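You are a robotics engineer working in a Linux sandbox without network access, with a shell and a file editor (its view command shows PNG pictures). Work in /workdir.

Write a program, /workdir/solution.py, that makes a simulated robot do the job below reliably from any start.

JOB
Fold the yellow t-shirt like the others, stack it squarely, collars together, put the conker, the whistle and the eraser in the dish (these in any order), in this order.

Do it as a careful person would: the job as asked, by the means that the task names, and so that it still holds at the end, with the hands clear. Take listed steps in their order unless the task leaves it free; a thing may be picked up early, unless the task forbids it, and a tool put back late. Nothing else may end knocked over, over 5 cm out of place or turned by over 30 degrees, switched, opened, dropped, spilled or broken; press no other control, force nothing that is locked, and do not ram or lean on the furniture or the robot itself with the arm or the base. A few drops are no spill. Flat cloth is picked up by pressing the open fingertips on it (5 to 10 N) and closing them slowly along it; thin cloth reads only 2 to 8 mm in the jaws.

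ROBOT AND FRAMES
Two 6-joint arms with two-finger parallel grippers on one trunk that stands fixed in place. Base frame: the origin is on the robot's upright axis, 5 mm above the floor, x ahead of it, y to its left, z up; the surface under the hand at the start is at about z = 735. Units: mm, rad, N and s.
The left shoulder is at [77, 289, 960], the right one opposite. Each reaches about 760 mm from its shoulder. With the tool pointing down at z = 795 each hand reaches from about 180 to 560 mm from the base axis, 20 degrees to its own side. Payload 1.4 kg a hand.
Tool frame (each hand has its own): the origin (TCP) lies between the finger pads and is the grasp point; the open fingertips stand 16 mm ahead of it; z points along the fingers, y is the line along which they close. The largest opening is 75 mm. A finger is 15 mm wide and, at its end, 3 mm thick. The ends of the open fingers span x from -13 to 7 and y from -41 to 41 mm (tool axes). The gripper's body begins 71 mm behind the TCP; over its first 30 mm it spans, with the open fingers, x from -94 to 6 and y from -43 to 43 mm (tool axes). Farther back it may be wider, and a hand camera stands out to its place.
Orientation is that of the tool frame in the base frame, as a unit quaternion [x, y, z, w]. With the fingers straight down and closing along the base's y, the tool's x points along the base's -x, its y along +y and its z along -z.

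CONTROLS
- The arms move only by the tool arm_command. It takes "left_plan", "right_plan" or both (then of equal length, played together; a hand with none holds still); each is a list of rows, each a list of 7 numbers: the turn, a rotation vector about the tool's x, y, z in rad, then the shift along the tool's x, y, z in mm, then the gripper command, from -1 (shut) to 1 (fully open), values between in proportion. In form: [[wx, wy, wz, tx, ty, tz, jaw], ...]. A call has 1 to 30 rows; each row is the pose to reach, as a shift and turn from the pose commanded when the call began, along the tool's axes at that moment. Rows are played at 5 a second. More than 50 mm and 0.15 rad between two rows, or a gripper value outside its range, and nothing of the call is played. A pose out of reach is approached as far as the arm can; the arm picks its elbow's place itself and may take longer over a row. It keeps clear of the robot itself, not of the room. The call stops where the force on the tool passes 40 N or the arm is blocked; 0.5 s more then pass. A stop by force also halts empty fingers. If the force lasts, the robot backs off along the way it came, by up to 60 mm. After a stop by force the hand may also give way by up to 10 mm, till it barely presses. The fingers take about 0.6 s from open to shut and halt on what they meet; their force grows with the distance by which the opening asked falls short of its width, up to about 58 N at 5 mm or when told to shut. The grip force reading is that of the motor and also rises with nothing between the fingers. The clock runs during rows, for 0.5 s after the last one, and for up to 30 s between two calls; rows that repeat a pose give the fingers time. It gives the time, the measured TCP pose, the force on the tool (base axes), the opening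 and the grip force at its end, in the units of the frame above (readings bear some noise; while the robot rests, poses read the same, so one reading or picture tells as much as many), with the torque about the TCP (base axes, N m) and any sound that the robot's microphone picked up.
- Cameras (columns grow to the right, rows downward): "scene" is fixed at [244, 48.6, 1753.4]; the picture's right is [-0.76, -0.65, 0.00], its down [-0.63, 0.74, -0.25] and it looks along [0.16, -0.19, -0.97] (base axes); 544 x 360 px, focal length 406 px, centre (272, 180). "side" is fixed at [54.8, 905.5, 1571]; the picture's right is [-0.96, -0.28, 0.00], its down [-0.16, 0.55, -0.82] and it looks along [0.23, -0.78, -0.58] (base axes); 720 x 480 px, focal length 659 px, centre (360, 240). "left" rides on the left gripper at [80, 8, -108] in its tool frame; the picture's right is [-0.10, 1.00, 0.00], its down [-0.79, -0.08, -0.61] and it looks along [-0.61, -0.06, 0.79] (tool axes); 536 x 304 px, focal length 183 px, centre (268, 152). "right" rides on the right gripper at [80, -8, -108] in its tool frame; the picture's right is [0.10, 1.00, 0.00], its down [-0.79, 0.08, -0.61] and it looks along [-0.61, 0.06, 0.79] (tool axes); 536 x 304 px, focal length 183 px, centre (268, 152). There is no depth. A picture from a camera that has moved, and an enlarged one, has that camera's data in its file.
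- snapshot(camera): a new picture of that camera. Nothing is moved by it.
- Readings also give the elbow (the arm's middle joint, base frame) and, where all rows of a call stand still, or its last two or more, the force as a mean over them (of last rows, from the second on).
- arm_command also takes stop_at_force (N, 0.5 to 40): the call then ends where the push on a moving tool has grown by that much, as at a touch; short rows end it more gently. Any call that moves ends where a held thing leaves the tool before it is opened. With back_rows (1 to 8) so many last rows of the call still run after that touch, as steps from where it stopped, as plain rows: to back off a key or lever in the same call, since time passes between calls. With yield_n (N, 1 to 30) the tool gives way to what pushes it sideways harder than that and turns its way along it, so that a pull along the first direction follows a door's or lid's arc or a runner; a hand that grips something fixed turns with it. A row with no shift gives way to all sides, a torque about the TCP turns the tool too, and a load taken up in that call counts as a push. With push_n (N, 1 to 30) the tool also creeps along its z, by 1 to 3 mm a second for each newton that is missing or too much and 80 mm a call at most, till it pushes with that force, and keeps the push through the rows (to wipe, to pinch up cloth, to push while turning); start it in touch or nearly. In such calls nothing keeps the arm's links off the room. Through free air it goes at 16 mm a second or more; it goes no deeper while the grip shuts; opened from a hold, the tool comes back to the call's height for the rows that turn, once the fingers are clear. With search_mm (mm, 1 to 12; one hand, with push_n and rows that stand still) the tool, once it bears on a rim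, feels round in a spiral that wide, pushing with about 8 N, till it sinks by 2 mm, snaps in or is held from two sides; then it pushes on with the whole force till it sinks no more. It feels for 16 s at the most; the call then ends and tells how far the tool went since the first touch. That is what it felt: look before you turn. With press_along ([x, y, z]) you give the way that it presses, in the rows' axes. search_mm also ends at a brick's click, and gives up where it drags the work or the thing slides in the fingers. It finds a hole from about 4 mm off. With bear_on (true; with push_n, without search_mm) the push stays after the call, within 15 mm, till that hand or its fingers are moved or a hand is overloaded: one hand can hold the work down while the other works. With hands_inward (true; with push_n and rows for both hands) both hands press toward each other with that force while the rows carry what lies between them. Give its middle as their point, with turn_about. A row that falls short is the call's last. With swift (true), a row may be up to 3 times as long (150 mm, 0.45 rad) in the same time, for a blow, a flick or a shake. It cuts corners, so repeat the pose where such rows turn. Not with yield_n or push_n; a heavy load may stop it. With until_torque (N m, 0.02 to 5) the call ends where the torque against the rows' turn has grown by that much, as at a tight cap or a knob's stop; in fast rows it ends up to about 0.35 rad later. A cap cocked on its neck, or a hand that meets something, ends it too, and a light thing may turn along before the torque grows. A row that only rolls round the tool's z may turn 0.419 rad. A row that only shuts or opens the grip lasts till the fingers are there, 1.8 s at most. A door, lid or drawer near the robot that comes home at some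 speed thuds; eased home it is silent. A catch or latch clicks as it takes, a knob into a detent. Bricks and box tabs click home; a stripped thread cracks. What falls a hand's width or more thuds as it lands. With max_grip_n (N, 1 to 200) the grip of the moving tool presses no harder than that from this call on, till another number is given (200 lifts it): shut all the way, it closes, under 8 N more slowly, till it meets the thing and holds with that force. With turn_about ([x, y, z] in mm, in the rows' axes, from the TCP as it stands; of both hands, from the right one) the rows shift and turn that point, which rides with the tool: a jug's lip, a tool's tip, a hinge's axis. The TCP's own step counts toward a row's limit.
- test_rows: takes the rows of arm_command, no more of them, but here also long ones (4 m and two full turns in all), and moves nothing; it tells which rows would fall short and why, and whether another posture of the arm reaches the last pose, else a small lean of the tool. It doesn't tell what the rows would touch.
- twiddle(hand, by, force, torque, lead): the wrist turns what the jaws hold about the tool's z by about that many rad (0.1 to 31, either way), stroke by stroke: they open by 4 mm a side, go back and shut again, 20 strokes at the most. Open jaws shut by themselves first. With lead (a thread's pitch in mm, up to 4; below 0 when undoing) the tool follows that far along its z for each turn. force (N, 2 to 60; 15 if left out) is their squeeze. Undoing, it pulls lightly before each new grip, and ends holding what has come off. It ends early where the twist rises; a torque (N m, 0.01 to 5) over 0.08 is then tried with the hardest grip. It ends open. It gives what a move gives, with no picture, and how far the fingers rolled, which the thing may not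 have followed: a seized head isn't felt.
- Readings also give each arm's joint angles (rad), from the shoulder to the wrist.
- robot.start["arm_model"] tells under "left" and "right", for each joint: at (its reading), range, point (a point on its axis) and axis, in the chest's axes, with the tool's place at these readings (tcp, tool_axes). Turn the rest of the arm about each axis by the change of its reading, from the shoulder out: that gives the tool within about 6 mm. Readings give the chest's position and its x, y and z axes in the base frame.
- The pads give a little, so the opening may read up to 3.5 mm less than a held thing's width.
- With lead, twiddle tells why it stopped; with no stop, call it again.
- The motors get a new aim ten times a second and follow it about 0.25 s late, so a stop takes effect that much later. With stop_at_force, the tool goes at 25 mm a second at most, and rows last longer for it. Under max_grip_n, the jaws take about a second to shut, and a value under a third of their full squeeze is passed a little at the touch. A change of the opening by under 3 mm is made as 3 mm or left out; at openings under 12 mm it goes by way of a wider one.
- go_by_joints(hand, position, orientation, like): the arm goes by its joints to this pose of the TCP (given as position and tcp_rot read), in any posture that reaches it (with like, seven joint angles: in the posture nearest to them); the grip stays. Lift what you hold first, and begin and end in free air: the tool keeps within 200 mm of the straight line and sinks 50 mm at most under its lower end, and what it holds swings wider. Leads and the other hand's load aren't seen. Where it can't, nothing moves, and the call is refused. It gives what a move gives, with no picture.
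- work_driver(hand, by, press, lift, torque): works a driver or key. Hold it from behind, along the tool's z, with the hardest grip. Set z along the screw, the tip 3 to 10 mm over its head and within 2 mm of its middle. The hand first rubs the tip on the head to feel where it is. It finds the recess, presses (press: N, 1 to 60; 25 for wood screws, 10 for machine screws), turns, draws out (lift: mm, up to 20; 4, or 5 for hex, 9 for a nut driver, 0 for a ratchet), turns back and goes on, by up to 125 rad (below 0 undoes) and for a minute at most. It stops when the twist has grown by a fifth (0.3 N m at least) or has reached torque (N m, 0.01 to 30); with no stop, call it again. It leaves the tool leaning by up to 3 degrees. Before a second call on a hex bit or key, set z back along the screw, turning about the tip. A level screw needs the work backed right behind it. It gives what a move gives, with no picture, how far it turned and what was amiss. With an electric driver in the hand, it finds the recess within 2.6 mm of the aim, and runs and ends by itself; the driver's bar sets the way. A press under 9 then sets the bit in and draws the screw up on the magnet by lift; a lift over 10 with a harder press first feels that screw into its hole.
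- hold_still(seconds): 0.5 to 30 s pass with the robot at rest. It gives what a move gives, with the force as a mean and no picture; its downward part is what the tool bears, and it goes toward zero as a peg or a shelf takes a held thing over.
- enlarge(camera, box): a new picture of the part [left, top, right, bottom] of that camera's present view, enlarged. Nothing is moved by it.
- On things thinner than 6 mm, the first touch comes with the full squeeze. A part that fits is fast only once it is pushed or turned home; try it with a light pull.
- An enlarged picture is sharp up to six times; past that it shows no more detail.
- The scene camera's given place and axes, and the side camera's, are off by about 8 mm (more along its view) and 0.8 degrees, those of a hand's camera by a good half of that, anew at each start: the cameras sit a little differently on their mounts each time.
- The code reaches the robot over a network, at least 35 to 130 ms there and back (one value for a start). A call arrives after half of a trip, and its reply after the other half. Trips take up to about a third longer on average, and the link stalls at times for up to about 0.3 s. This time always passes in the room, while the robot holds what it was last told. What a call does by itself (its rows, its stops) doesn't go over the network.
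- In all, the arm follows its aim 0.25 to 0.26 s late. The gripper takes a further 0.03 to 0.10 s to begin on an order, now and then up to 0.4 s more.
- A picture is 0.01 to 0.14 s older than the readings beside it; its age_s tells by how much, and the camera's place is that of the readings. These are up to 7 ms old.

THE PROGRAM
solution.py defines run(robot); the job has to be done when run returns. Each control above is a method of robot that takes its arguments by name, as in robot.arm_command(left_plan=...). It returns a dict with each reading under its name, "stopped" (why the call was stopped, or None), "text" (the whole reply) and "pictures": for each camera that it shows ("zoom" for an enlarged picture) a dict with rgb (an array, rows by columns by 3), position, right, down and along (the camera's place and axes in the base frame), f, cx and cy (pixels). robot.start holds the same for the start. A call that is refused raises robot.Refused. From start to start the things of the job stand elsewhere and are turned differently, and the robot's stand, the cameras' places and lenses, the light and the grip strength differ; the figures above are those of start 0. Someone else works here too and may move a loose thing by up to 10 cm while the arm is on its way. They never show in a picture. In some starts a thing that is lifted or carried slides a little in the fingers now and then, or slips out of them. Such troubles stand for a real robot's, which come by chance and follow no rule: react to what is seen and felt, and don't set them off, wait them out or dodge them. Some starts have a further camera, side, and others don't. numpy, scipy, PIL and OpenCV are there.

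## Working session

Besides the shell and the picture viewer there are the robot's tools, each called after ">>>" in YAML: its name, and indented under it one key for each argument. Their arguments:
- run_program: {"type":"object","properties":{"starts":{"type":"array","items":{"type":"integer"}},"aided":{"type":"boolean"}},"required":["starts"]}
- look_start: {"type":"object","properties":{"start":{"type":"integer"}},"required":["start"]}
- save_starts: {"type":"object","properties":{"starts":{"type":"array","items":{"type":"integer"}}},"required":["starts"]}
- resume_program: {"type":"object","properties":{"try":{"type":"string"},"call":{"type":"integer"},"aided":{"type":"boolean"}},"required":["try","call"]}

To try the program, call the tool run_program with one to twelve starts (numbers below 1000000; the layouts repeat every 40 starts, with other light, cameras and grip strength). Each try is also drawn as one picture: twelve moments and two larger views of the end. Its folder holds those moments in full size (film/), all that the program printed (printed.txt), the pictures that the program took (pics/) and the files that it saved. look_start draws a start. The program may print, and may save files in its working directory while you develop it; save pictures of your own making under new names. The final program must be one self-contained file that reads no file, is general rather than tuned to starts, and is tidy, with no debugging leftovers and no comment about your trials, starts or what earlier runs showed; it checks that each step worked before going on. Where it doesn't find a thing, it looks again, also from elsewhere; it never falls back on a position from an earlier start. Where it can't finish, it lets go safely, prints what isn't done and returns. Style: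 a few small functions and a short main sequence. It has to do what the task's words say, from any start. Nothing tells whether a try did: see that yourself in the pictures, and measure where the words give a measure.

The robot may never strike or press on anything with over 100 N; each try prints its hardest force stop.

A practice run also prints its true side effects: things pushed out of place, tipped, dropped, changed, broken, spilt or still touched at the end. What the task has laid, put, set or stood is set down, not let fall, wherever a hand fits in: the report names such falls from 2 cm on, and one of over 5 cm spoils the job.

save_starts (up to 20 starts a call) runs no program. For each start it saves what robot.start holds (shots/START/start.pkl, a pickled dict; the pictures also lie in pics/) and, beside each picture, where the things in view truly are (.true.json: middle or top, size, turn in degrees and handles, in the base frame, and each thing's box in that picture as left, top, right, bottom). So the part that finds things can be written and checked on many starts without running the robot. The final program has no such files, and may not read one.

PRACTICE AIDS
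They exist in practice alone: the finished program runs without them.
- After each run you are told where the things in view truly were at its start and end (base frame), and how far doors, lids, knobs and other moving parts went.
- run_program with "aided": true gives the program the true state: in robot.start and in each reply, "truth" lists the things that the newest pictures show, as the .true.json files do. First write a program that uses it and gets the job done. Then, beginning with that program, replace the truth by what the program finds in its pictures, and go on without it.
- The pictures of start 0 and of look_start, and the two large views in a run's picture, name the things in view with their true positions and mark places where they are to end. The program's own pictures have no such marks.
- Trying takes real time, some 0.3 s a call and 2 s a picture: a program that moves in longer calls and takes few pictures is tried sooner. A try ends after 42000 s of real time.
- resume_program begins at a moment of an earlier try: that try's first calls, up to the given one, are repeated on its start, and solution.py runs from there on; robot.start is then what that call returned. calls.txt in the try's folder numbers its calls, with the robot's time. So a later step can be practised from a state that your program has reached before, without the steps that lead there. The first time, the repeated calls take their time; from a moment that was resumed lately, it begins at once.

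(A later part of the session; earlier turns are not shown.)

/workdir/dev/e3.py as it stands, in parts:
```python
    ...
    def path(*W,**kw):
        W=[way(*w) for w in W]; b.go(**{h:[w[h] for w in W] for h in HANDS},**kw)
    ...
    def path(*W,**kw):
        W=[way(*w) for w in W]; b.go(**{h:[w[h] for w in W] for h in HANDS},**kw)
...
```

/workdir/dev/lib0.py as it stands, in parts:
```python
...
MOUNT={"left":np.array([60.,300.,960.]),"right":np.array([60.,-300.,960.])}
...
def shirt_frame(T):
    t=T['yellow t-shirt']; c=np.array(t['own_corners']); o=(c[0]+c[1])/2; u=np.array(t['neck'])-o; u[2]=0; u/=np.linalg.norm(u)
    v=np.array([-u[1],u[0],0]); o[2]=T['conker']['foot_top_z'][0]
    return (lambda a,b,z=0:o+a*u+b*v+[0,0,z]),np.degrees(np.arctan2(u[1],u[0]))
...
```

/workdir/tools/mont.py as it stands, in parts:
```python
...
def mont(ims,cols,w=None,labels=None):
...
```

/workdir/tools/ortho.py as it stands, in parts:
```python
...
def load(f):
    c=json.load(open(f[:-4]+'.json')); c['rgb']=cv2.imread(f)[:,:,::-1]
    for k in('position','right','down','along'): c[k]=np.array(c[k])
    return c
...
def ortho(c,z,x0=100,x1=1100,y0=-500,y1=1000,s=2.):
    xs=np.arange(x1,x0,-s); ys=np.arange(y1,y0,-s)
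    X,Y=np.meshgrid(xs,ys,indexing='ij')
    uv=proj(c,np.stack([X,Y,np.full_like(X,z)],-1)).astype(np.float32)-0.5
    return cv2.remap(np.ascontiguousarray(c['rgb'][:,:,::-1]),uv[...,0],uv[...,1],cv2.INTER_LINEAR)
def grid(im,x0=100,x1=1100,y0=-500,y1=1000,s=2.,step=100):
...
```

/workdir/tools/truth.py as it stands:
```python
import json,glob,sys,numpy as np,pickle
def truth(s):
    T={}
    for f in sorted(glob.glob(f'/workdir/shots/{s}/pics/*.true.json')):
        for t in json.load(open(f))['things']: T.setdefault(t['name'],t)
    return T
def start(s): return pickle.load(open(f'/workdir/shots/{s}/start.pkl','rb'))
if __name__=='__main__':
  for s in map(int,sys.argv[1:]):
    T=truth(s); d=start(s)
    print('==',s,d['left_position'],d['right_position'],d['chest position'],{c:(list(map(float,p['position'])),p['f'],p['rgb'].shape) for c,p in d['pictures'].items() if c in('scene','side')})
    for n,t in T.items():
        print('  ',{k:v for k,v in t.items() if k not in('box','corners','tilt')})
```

View /workdir/view/a.png

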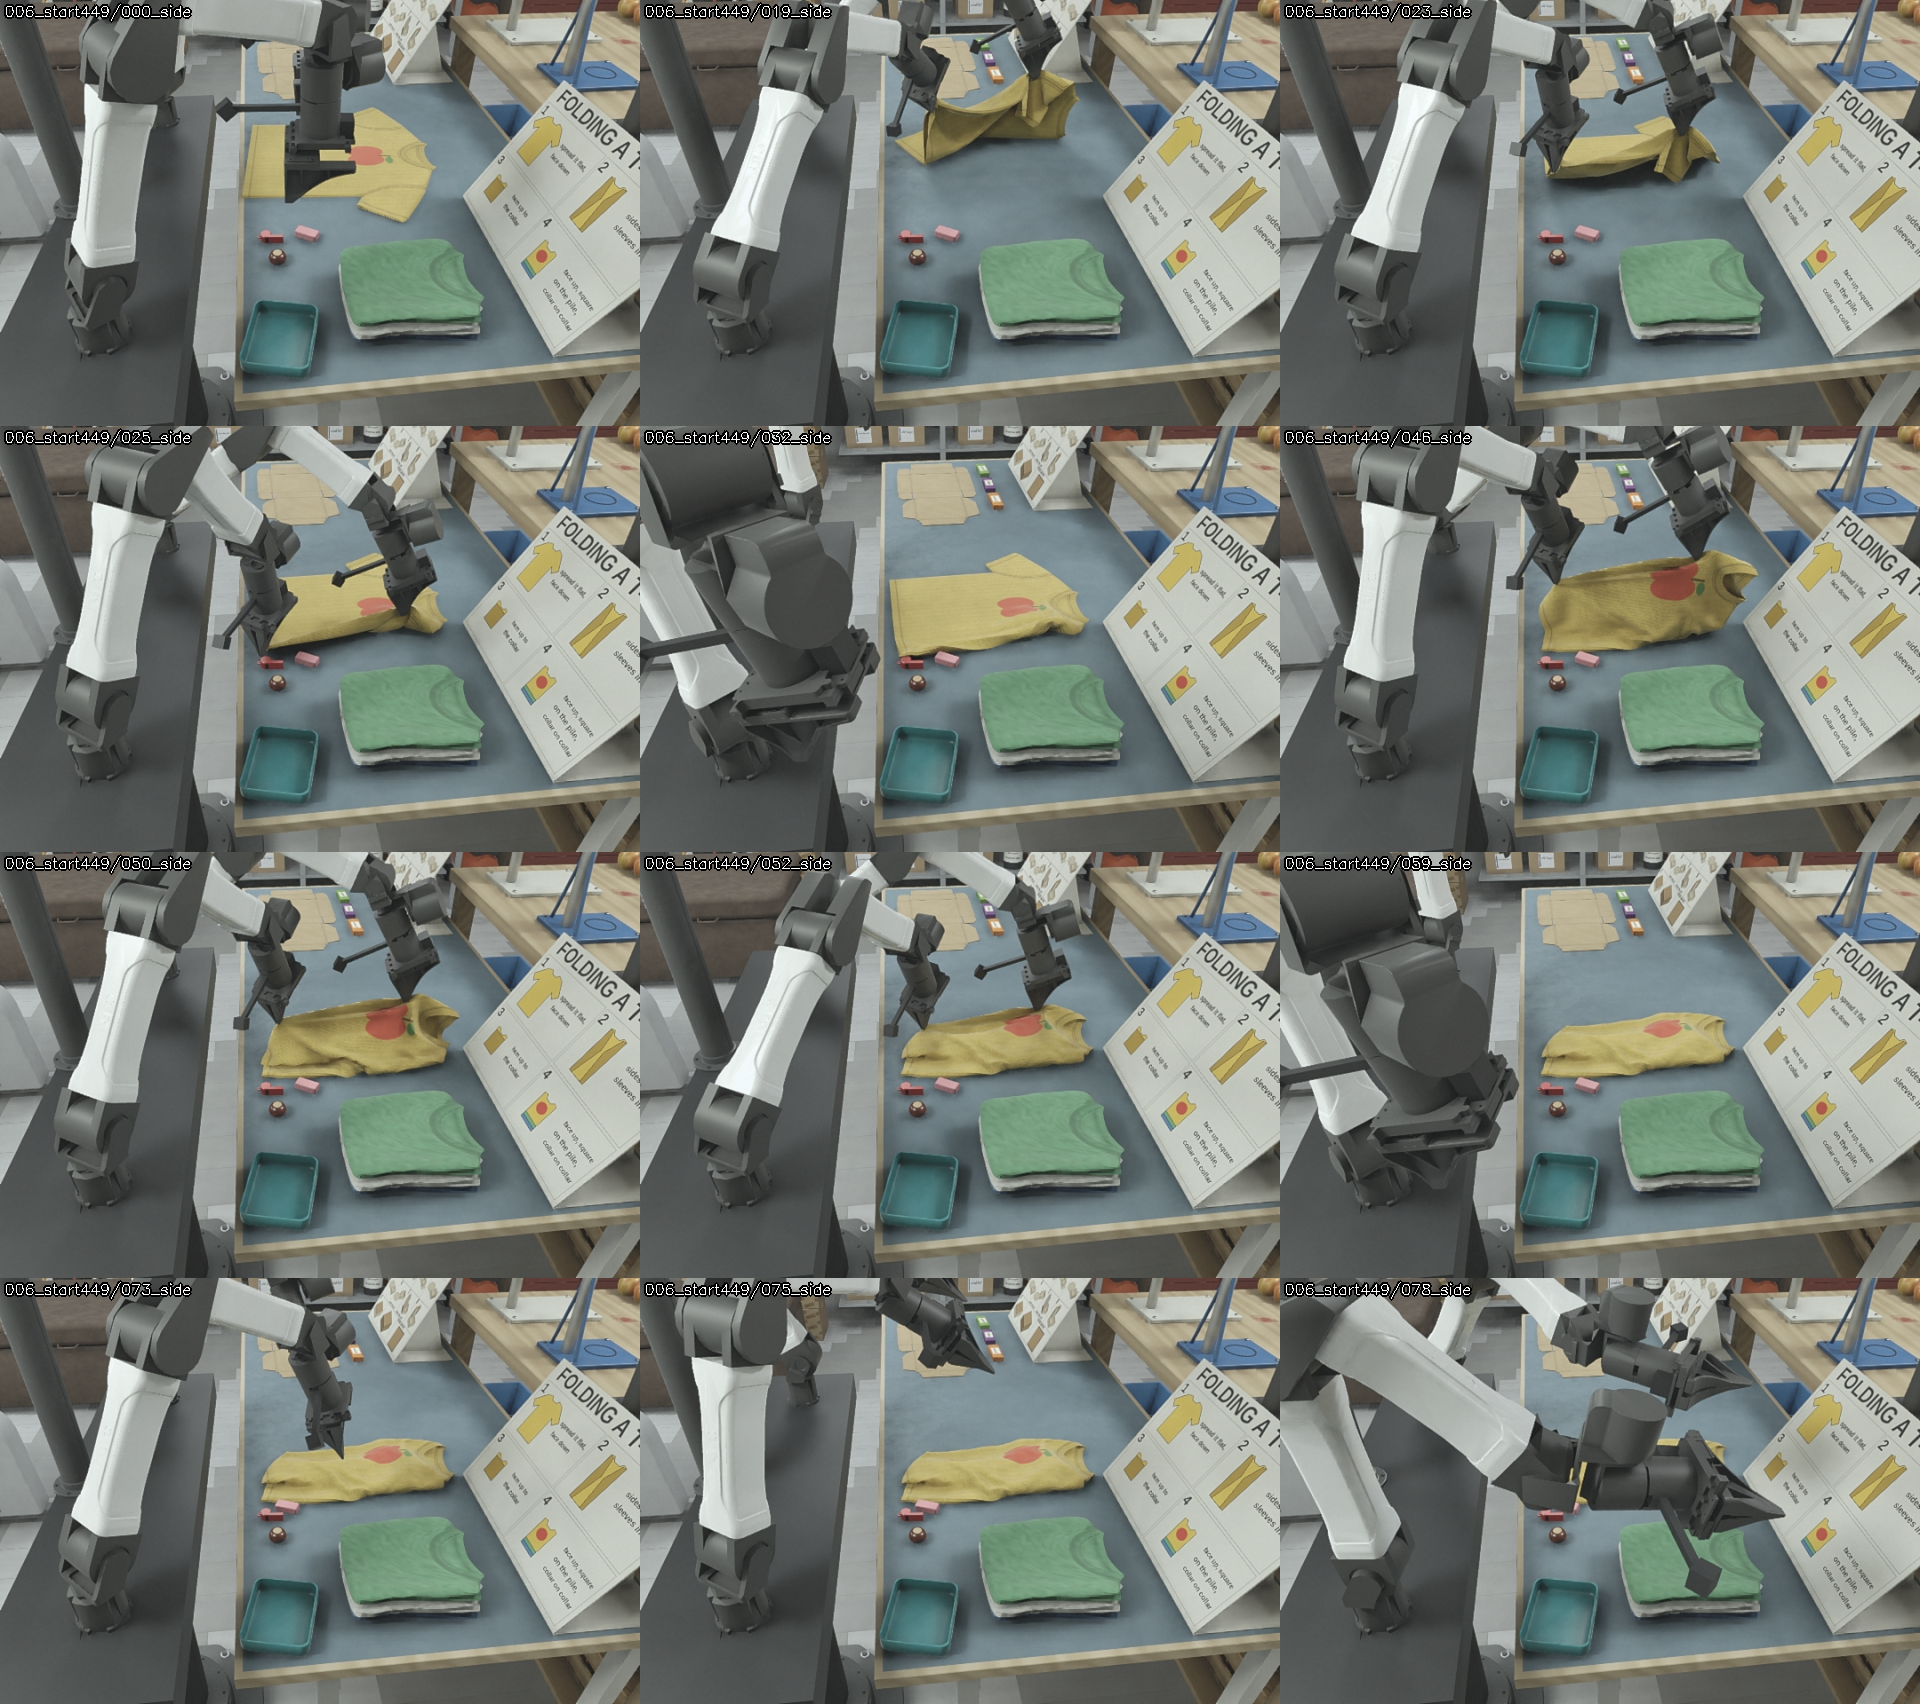

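View /workdir/view/b.png

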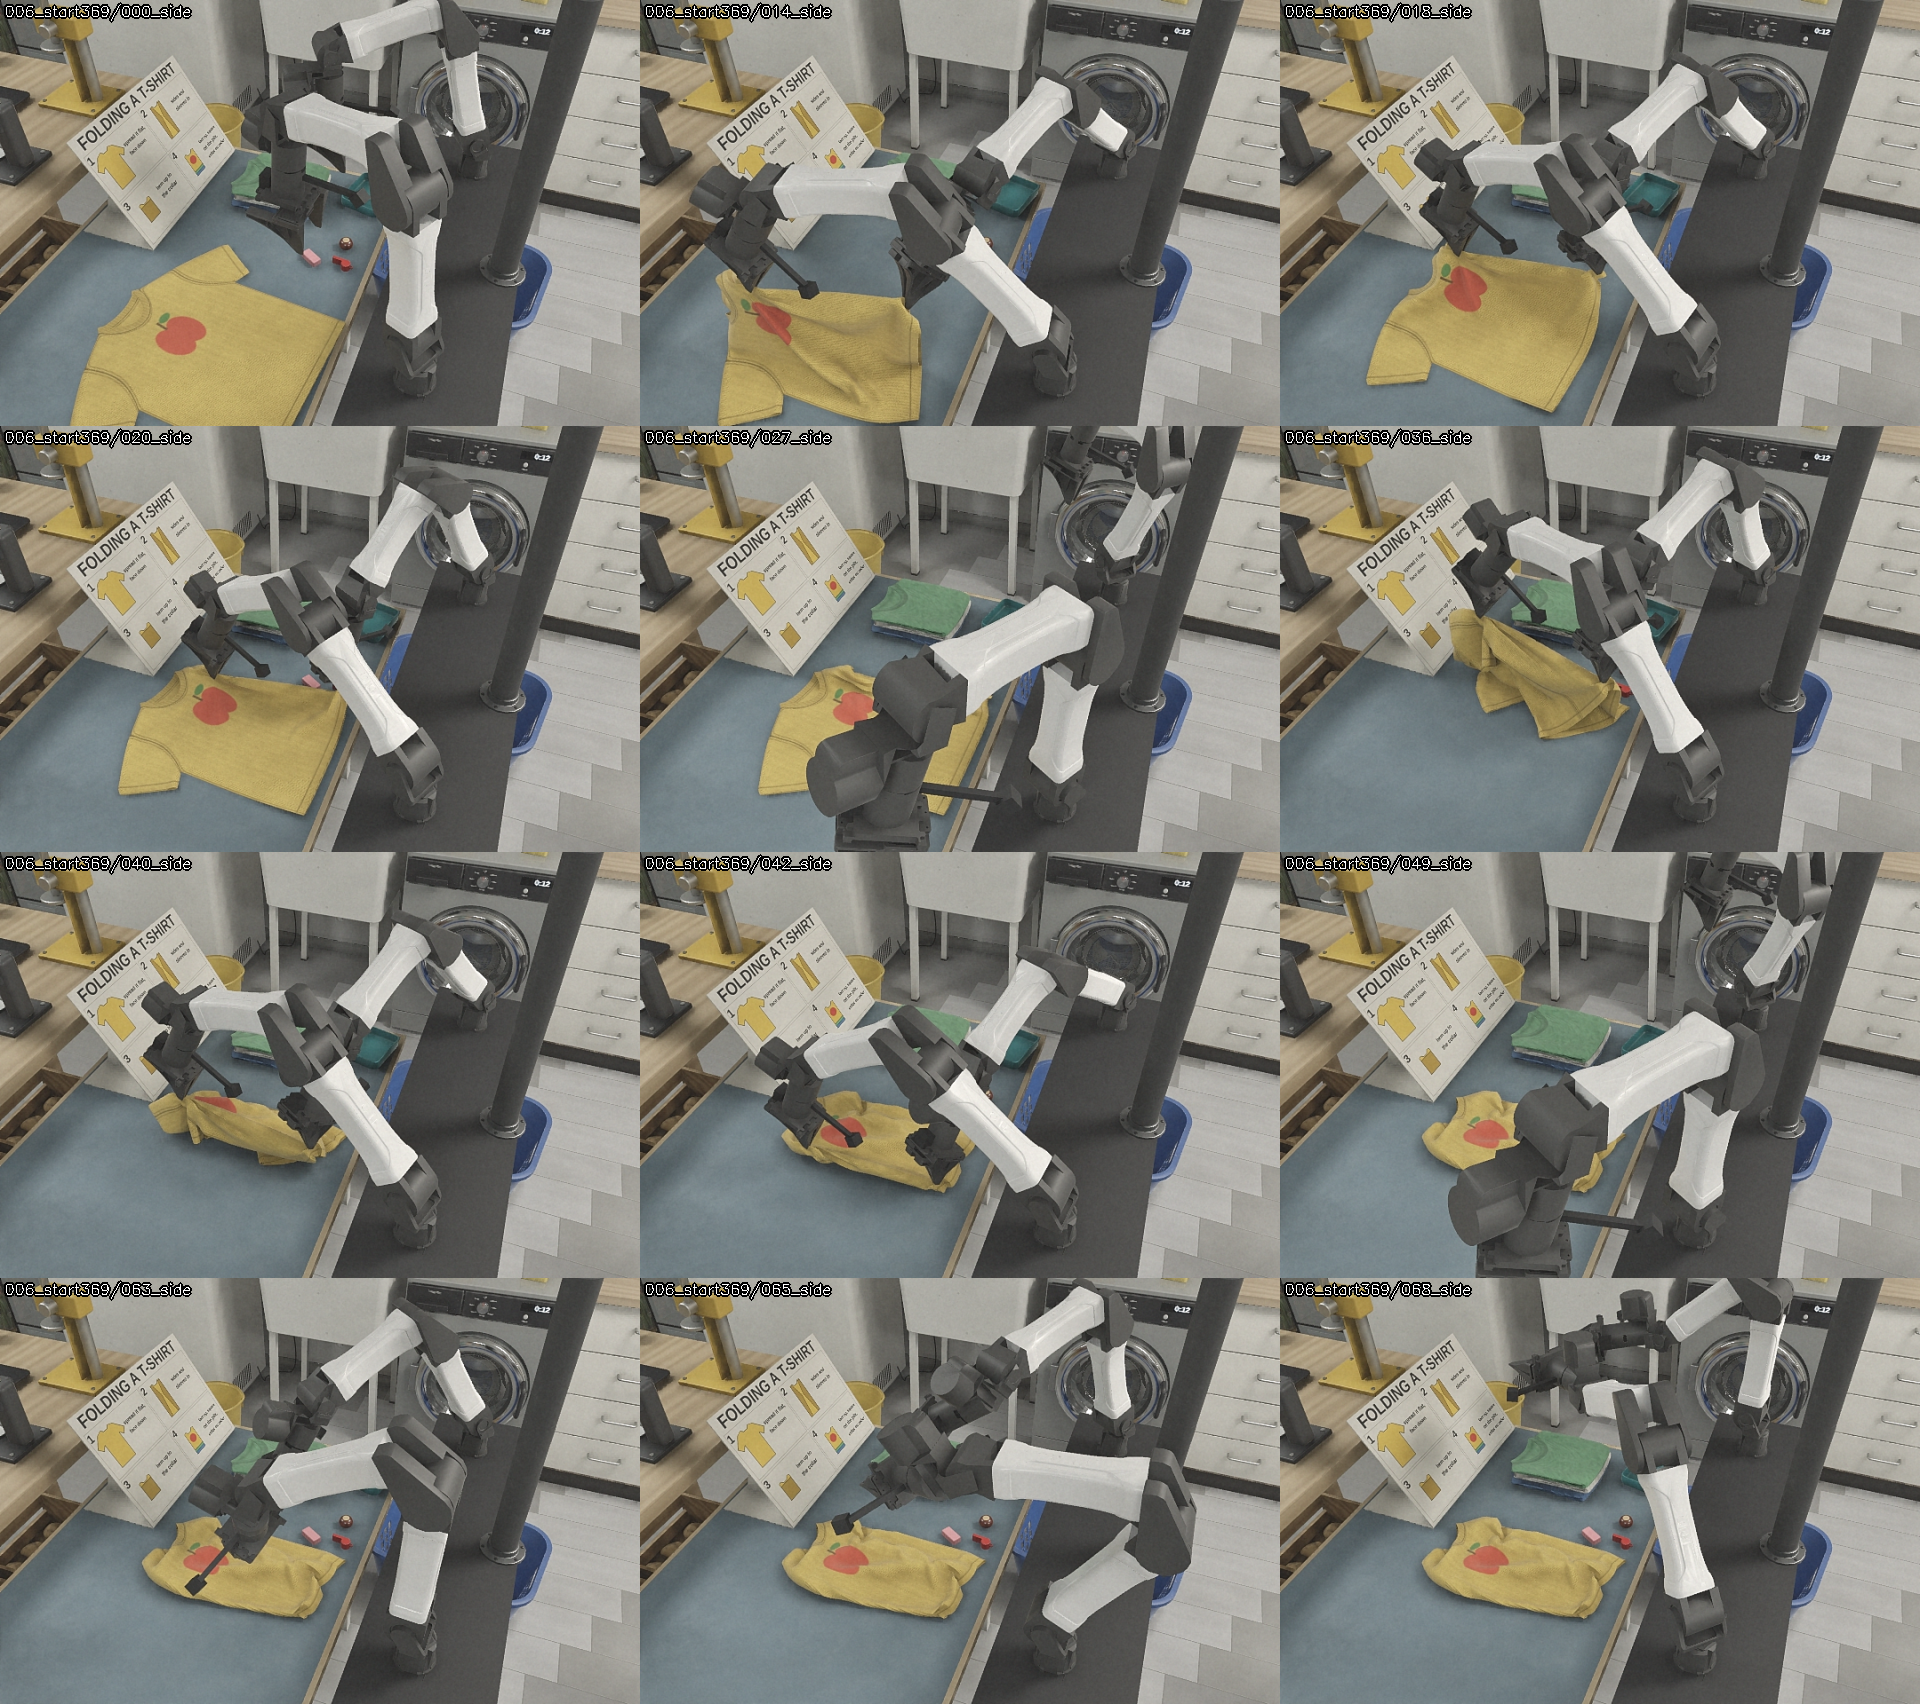

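```bash
cd /workdir; cat > /tmp/o.py <<'E'
import sys; sys.path.insert(0,'/workdir/tools')
from ortho import *; from mont import mont
import glob
ims=[];L=[]
for s in (449,369,329,249,89,209):
    for f in sorted(glob.glob(f'/workdir/runs/006_start{s}/pics/*_scene.png'))[1:3]:
        c=load(f); k=dict(x0=150,x1=800,y0=-50,y1=600,s=1.4)
        ims.append(grid(ortho(c,745,**k),**k)); L.append(f[-30:])
cv2.imwrite('/workdir/view/a.png',mont(ims,4,None,L))
E
python3 /tmp/o.py; grep -h PINCH runs/006_start*/printed.txt
```

```text
PINCH 75 10 {'right': 37.1, 'left': 37.1}
PINCH 75 10 {'right': 62.9, 'left': 62.0}
PINCH 60 10 {'left': 0.0, 'right': 0.0}
PINCH 75 12 {'left': 0.0, 'right': 0.0}
PINCH 40 10 {'right': 0.0, 'left': 0.0}
PINCH 60 12 {'right': 2.4, 'left': 3.8}
PINCH 40 10 {'right': 1.8, 'left': 4.2}
PINCH 60 10 {'left': 0.0, 'right': 6.6}
PINCH 75 12 {'left': 0.0, 'right': 8.8}
PINCH 30 10 {'right': 1.6, 'left': 1.6}
PINCH 30 10 {'right': 0.0, 'left': 0.0}
PINCH 50 12 {'right': 0.0, 'left': 0.0}
PINCH 70 14 {'right': 0.0, 'left': 0.0}
PINCH 75 16 {'right': 0.0, 'left': 1.8}
PINCH 40 10 {'right': 33.1, 'left': 33.6}
PINCH 40 10 {'right': 3.8, 'left': 2.9}
PINCH 60 10 {'right': 0.0, 'left': 0.0}
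PINCH 75 12 {'right': 3.6, 'left': 5.1}
PINCH 60 10 {'right': 0.0, 'left': 0.0}
PINCH 75 12 {'right': 0.0, 'left': 0.0}
PINCH 60 10 {'left': 0.0, 'right': 0.0}
PINCH 75 12 {'left': 0.0, 'right': 0.0}
PINCH 35 14 {'right': 0.0, 'left': 1.8}
PINCH 55 16 {'right': 3.1, 'left': 5.5}
PINCH 35 14 {'right': 1.8, 'left': 2.9}
PINCH 60 14 {'left': 0.0, 'right': 0.0}
PINCH 75 16 {'left': 0.0, 'right': 0.0}
PINCH 50 8 {'right': 0.0, 'left': 3.2}
PINCH 70 10 {'right': 0.0, 'left': 4.0}
PINCH 75 12 {'right': 1.6, 'left': 4.8}
PINCH 50 8 {'right': 0.0, 'left': 2.8}
PINCH 70 10 {'right': 2.0, 'left': 3.2}
PINCH 60 8 {'left': 0.0, 'right': 0.0}
PINCH 75 10 {'left': 0.0, 'right': 0.0}
PINCH 25 12 {'right': 0.0, 'left': 0.0}
PINCH 45 14 {'right': 5.0, 'left': 2.8}
PINCH 25 12 {'right': 16.8, 'left': 16.8}
PINCH 60 12 {'left': 0.0, 'right': 0.0}
PINCH 75 14 {'left': 0.0, 'right': 0.0}
```

View /workdir/view/a.png

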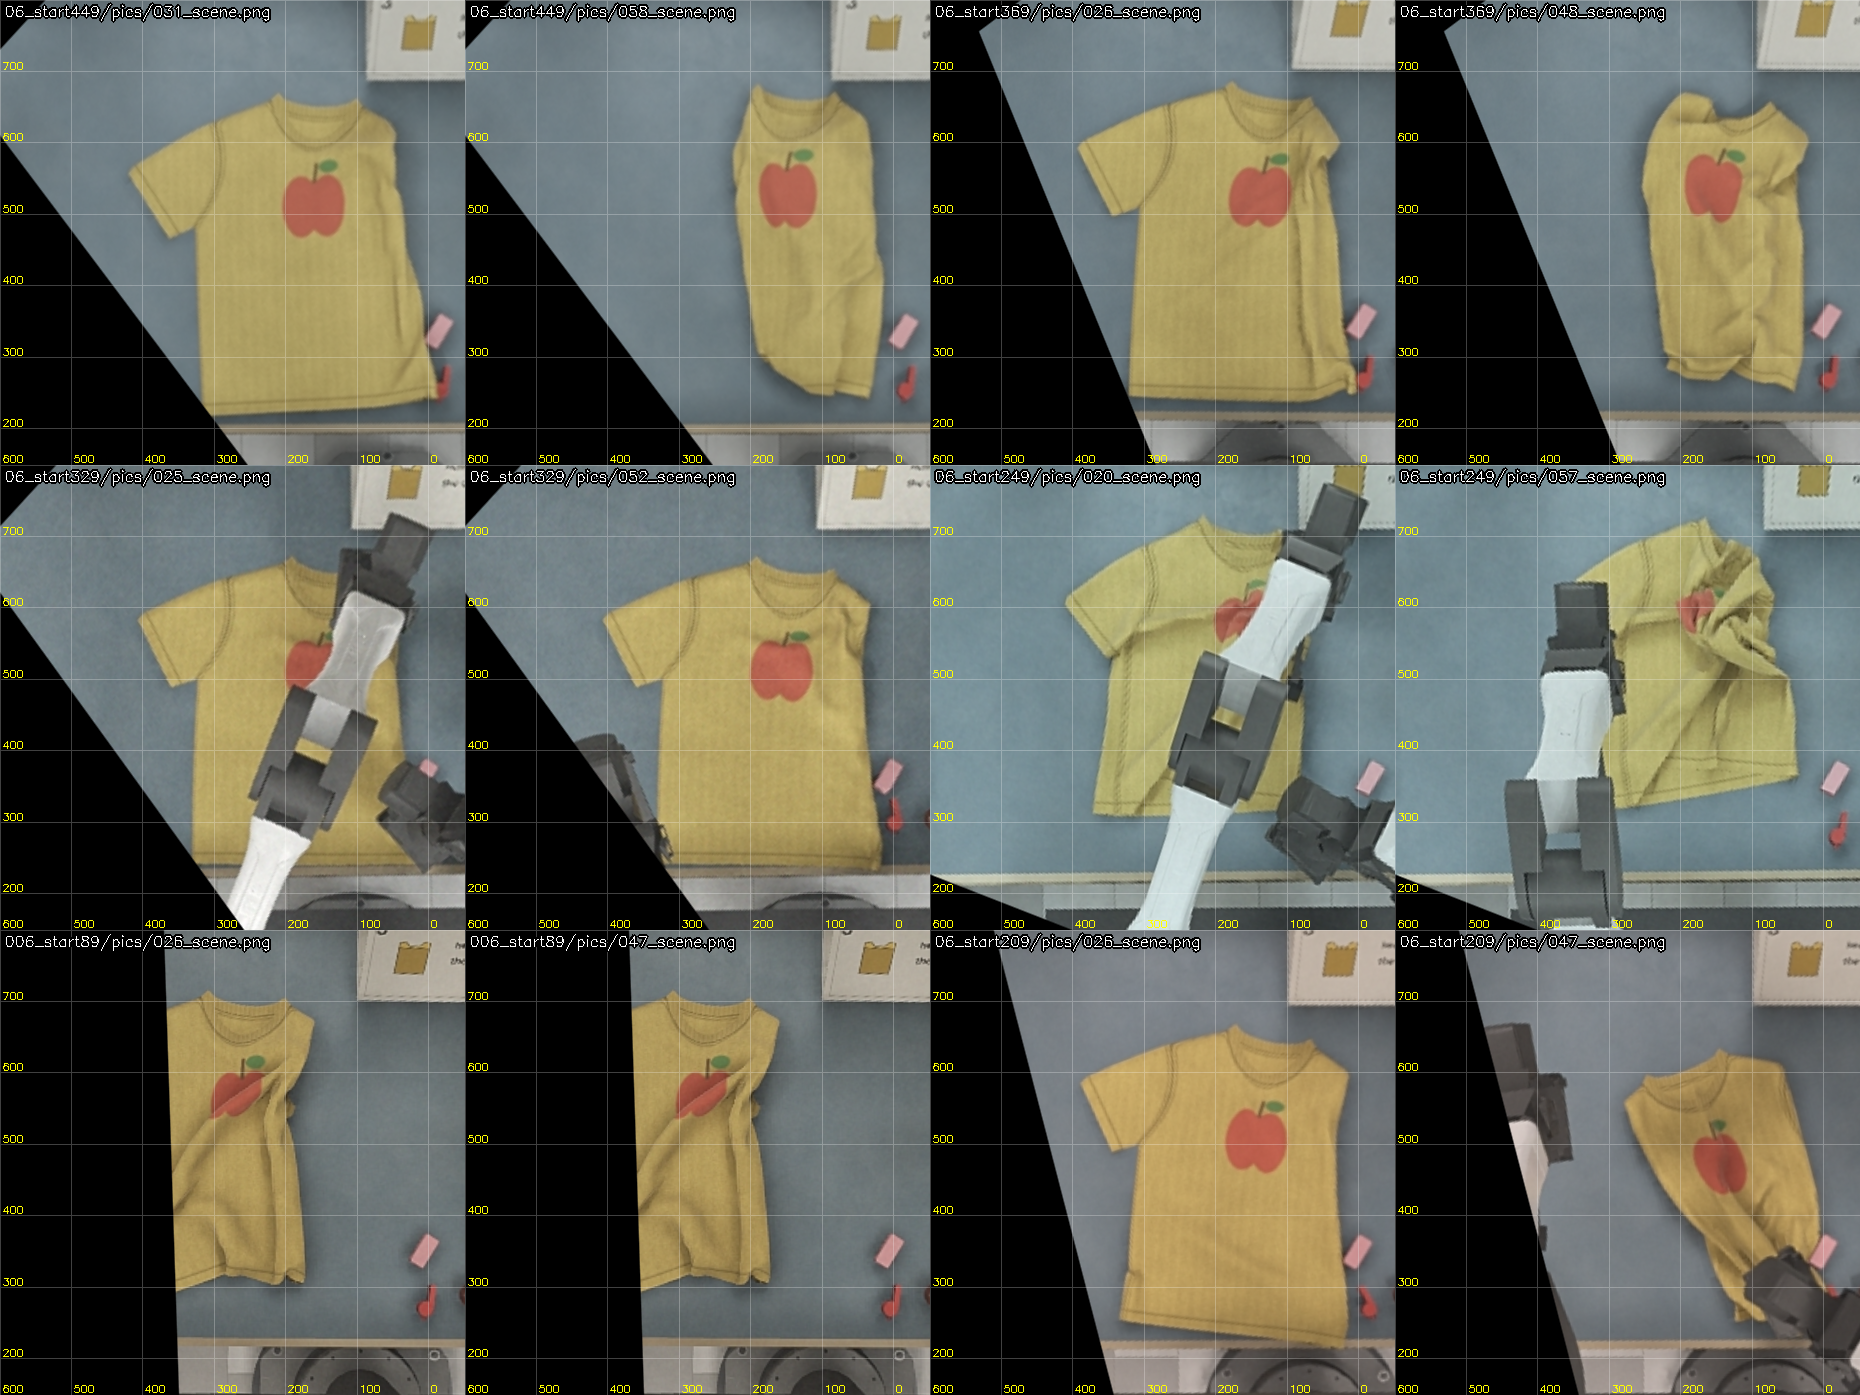

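```bash
cd /workdir; cat > /tmp/t.py <<'E'
import sys; sys.path[:0]=['/workdir/tools','/workdir/dev']
from truth import *; from lib0 import *
for s in range(20):
    T=truth(s); P,yaw=shirt_frame(T)
    pl=T['folded green t-shirt']; a=np.radians(pl['yaw']+90); u=np.array([np.cos(a),np.sin(a)]); v=np.array([-u[1],u[0]]); c=np.array(pl['centre'][:2])
    r=lambda h,p:int(np.hypot(*(p[:2]-MOUNT[h][:2])))
    U=P(1,0)-P(0,0);V=P(0,1)-P(0,0); loc=lambda p:(int((np.r_[p[:2],0]-P(0,0))@U),int((np.r_[p[:2],0]-P(0,0))@V))
    dish=[t for n,t in T.items() if 'dish' in n][0]
    print(s,'hem',P(0,0)[:2].astype(int),int(yaw),'Rhem',r('right',P(30,-85)),'Lsh',r('left',P(400,-94)),'| pile',c.astype(int),int(np.degrees(a)),'Lfar',r('left',c+u*105+v*85),'Rfar',r('right',c+u*105-v*85),'Lnear',r('left',c-u*105+v*85),'| loc pile',loc(c),'dish',loc(dish['centre']),*[loc(T[n]['centre']) for n in('conker','whistle','eraser')])
print(list(T)); print(T['yellow t-shirt']); print(pl)
E
python3 /tmp/t.py
```

```text
Traceback (most recent call last):
  File "/tmp/t.py", line 9, in <module>
    print(s,'hem',P(0,0)[:2].astype(int),int(yaw),'Rhem',r('right',P(30,-85)),'Lsh',r('left',P(400,-94)),'| pile',c.astype(int),int(np.degrees(a)),'Lfar',r('left',c+u*105+v*85),'Rfar',r('right',c+u*105-v*85),'Lnear',r('left',c-u*105+v*85),'| loc pile',loc(c),'dish',loc(dish['centre']),*[loc(T[n]['centre']) for n in('conker','whistle','eraser')])
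                                                                                                                                                                                                                                                                              ~~~~^^^^^^^^^^
KeyError: 'centre'
```

```bash
cd /workdir; cat > /tmp/o.py <<'E'
import sys; sys.path.insert(0,'/workdir/tools')
from ortho import *; from mont import mont
import glob
ims=[];L=[]
for s in (1,2,10,6,19,12,15,0):
    f=glob.glob(f'/workdir/shots/{s}/pics/*scene.png')[0]
    c=load(f); k=dict(x0=120,x1=950,y0=-450,y1=850,s=2.1)
    ims.append(grid(ortho(c,740,**k),**k)); L.append(s)
cv2.imwrite('/workdir/view/a.png',mont(ims,3,None,L))
E
python3 /tmp/o.py; grep -h "out of reach" runs/006_start*/printed.txt | cut -c1-260 | sort | uniq -c | sort -rn | head -8
```

```text
      2     {'right hand out of reach, approached as far as the arm can': "row 1 (row 1: the arm would meet the robot's body; short by 14.0 mm and 0.0 rad)"}
      2     {'left hand out of reach, approached as far as the arm can': 'row 8 (row 8: the arm would meet the other arm; short by 13.0 mm and 0.017 rad)', 'right hand out of reach, approached as far as the arm can': 'row 8 (row 8: the arm would meet the other arm; sh
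      2     {'left hand out of reach, approached as far as the arm can': 'row 4 (row 4: the arm would meet the other arm; short by 13.0 mm and 0.0 rad)', 'stops so far': 1}
      1     {'right hand out of reach, approached as far as the arm can': 'row 9 (row 9: the arm is stretched; short by 6.0 mm and 0.017 rad)'}
      1     {'right hand out of reach, approached as far as the arm can': 'row 9 (row 9: joint 4 at its end (1 is at the shoulder); short by 28.0 mm and 0.035 rad)'}
      1     {'right hand out of reach, approached as far as the arm can': 'row 7 (row 7: the arm would meet the other arm; short by 8.0 mm and 0.0 rad)', 'stops so far': 1}
      1     {'right hand out of reach, approached as far as the arm can': 'row 7 (row 7: joint 6 at its end (1 is at the shoulder); short by 16.0 mm and 0.035 rad)'}
      1     {'right hand out of reach, approached as far as the arm can': 'row 6 (row 6: the arm would meet the other arm; short by 24.0 mm and 0.07 rad)'}
```

View /workdir/view/a.png

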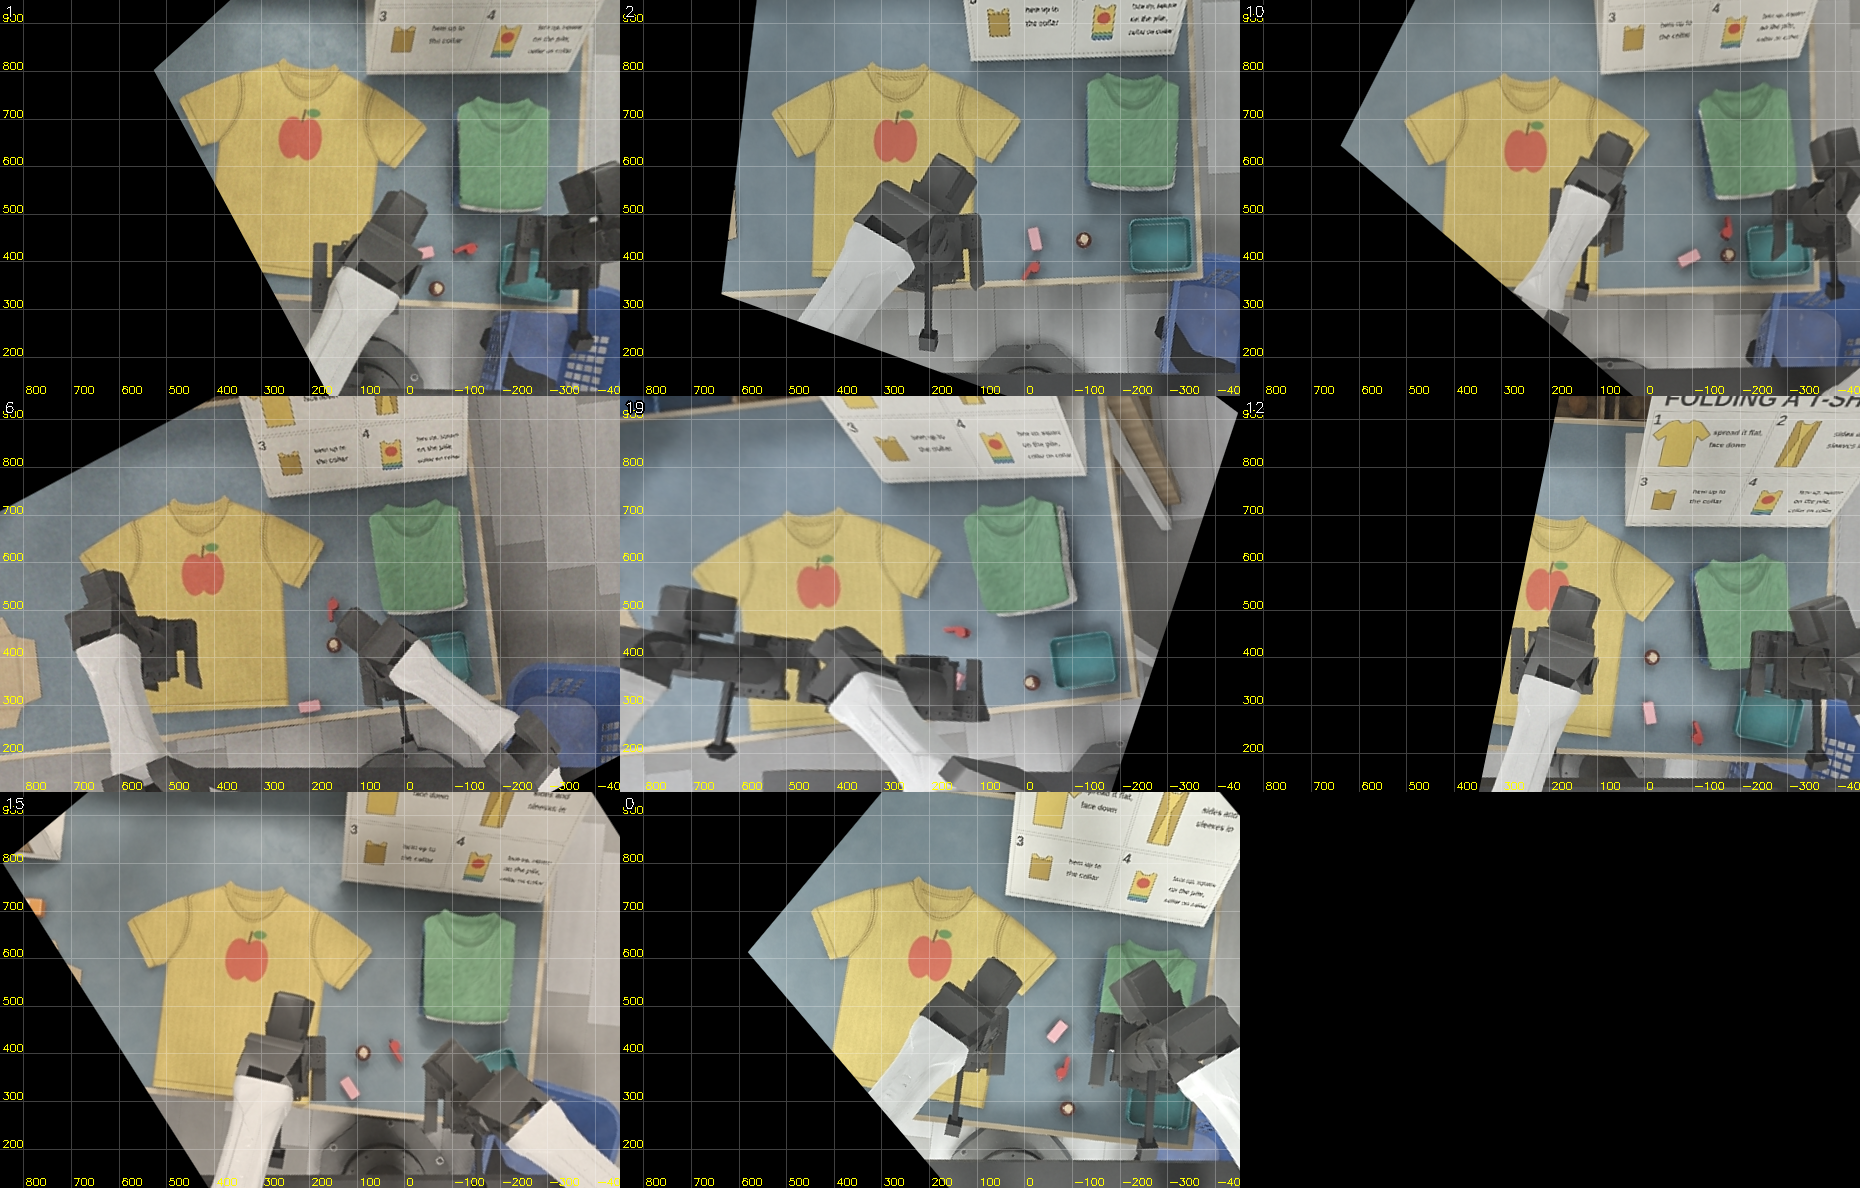

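```bash
cd /workdir; sed -i "s/loc(T\[n\]\['centre'\])/loc(T[n].get('centre') or T[n]['top'])/" /tmp/t.py; python3 - <<'E'
import sys; sys.path[:0]=['/workdir/tools']
from truth import *
T=truth(0)
for n in('conker','whistle','eraser'): print({k:v for k,v in T[n].items() if k!='corners'})
E
python3 /tmp/t.py
```

```text
{'name': 'conker', 'centre': [267.0, -93.0, 747.0], 'size': [33.0, 33.0, 24.0], 'yaw': 78.0, 'tilt': 0, 'foot_top_z': [735.0, 759.0], 'box': [100, 35, 129, 62]}
{'name': 'whistle', 'centre': [352.0, -82.0, 744.0], 'size': [45.0, 21.0, 18.0], 'yaw': 168.0, 'tilt': 0, 'foot_top_z': [735.0, 753.0], 'box': [145, 85, 162, 116]}
{'name': 'eraser', 'centre': [427.0, -71.0, 743.0], 'size': [45.0, 22.0, 16.0], 'yaw': -39.0, 'tilt': 0, 'foot_top_z': [735.0, 751.0], 'box': [174, 123, 191, 146]}Traceback (most recent call last):
  File "/tmp/t.py", line 9, in <module>
    print(s,'hem',P(0,0)[:2].astype(int),int(yaw),'Rhem',r('right',P(30,-85)),'Lsh',r('left',P(400,-94)),'| pile',c.astype(int),int(np.degrees(a)),'Lfar',r('left',c+u*105+v*85),'Rfar',r('right',c+u*105-v*85),'Lnear',r('left',c-u*105+v*85),'| loc pile',loc(c),'dish',loc(dish['centre']),*[loc(T[n].get('centre') or T[n]['top']) for n in('conker','whistle','eraser')])
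                                                                                                                                                                                                                                                                              ~~~~^^^^^^^^^^
KeyError: 'centre'
```

```bash
cd /workdir; python3 - <<'E'
import sys; sys.path[:0]=['/workdir/tools']
from truth import *
T=truth(0)
for n in T:
    if 'dish' in n: print(T[n])
E
sed -i "s/loc(dish\['centre'\])/loc([v for k,v in dish.items() if k in('top','rim','top_centre','rim_centre')][0])/" /tmp/t.py; python3 /tmp/t.py
```

```text
{'name': 'finds dish', 'top': [281.0, -281.0, 739.0], 'size': [119.0, 99.0], 'yaw': -96.0}
{'name': 'dish', 'centre': [281.0, -281.0, 749.0], 'size': [125.0, 105.0, 28.0], 'yaw': -96.0, 'tilt': 0, 'foot_top_z': [735.0, 763.0], 'box': [0, 40, 71, 120]}
0 hem [295 246] -10 Rhem 520 Lsh 649 | pile [ 486 -241] -10 Lfar 722 Rfar 516 Lnear 553 | loc pile (273, -445) dish (79, -521) (32, -338) (113, -312) (185, -288)
1 hem [388 251] -5 Rhem 580 Lsh 739 | pile [ 633 -180] -1 Lfar 786 Rfar 677 Lnear 612 | loc pile (287, -404) dish (60, -501) (7, -315) (91, -365) (76, -279)Traceback (most recent call last):
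  File "/tmp/t.py", line 5, in <module>
    pl=T['folded green t-shirt']; a=np.radians(pl['yaw']+90); u=np.array([np.cos(a),np.sin(a)]); v=np.array([-u[1],u[0]]); c=np.array(pl['centre'][:2])
       ~^^^^^^^^^^^^^^^^^^^^^^^^
KeyError: 'folded green t-shirt'
```

```bash
cd /workdir; python3 - <<'E'
import sys; sys.path[:0]=['/workdir/tools']
from truth import *
for s in range(20): print(s,[ (n,t['foot_top_z']) for n,t in truth(s).items() if 'folded' in n])
E
sed -i "s/pl=T\['folded green t-shirt'\]/pl=max((t for n,t in T.items() if 'folded' in n),key=lambda t:t['centre'][2])/" /tmp/t.py; python3 /tmp/t.py
```

```text
0 [('folded green t-shirt', [777.0, 797.0]), ('folded white t-shirt', [753.0, 778.0]), ('folded blue t-shirt', [733.0, 757.0])]
1 [('folded green t-shirt', [775.0, 796.0]), ('folded white t-shirt', [752.0, 777.0]), ('folded blue t-shirt', [731.0, 756.0])]
2 []
3 [('folded green t-shirt', [786.0, 807.0]), ('folded white t-shirt', [763.0, 788.0]), ('folded blue t-shirt', [742.0, 767.0])]
4 [('folded green t-shirt', [782.0, 803.0]), ('folded white t-shirt', [759.0, 784.0]), ('folded blue t-shirt', [738.0, 763.0])]
5 []
6 [('folded green t-shirt', [778.0, 798.0]), ('folded white t-shirt', [755.0, 779.0]), ('folded blue t-shirt', [734.0, 759.0])]
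7 [('folded green t-shirt', [777.0, 797.0]), ('folded white t-shirt', [753.0, 778.0]), ('folded blue t-shirt', [733.0, 757.0])]
8 []
9 [('folded green t-shirt', [775.0, 796.0]), ('folded white t-shirt', [752.0, 777.0]), ('folded blue t-shirt', [731.0, 756.0])]
10 [('folded green t-shirt', [772.0, 793.0]), ('folded white t-shirt', [749.0, 774.0]), ('folded blue t-shirt', [728.0, 753.0])]
11 [('folded green t-shirt', [777.0, 798.0]), ('folded white t-shirt', [754.0, 779.0]), ('folded blue t-shirt', [733.0, 758.0])]
12 [('folded green t-shirt', [781.0, 802.0]), ('folded white t-shirt', [758.0, 783.0]), ('folded blue t-shirt', [737.0, 762.0])]
13 [('folded green t-shirt', [777.0, 798.0]), ('folded white t-shirt', [754.0, 779.0]), ('folded blue t-shirt', [733.0, 758.0])]
14 [('folded green t-shirt', [774.0, 795.0]), ('folded white t-shirt', [751.0, 776.0]), ('folded blue t-shirt', [730.0, 755.0])]
15 [('folded green t-shirt', [783.0, 804.0]), ('folded white t-shirt', [760.0, 785.0]), ('folded blue t-shirt', [739.0, 764.0])]
16 [('folded green t-shirt', [789.0, 810.0]), ('folded white t-shirt', [766.0, 791.0]), ('folded blue t-shirt', [745.0, 770.0])]
17 [('folded green t-shirt', [790.0, 811.0]), ('folded white t-shirt', [767.0, 792.0]), ('folded blue t-shirt', [746.0, 771.0])]
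18 [('folded green t-shirt', [778.0, 799.0]), ('folded white t-shirt', [755.0, 779.0]), ('folded blue t-shirt', [734.0, 759.0])]
19 [('folded green t-shirt', [784.0, 805.0]), ('folded white t-shirt', [761.0, 786.0]), ('folded blue t-shirt', [740.0, 765.0])]
0 hem [295 246] -10 Rhem 520 Lsh 649 | pile [ 486 -241] -10 Lfar 722 Rfar 516 Lnear 553 | loc pile (273, -445) dish (79, -521) (32, -338) (113, -312) (185, -288)
1 hem [388 251] -5 Rhem 580 Lsh 739 | pile [ 633 -180] -1 Lfar 786 Rfar 677 Lnear 612 | loc pile (287, -404) dish (60, -501) (7, -315) (91, -365) (76, -279)Traceback (most recent call last):
  File "/tmp/t.py", line 5, in <module>
    pl=max((t for n,t in T.items() if 'folded' in n),key=lambda t:t['centre'][2]); a=np.radians(pl['yaw']+90); u=np.array([np.cos(a),np.sin(a)]); v=np.array([-u[1],u[0]]); c=np.array(pl['centre'][:2])
ValueError: max() iterable argument is empty
```

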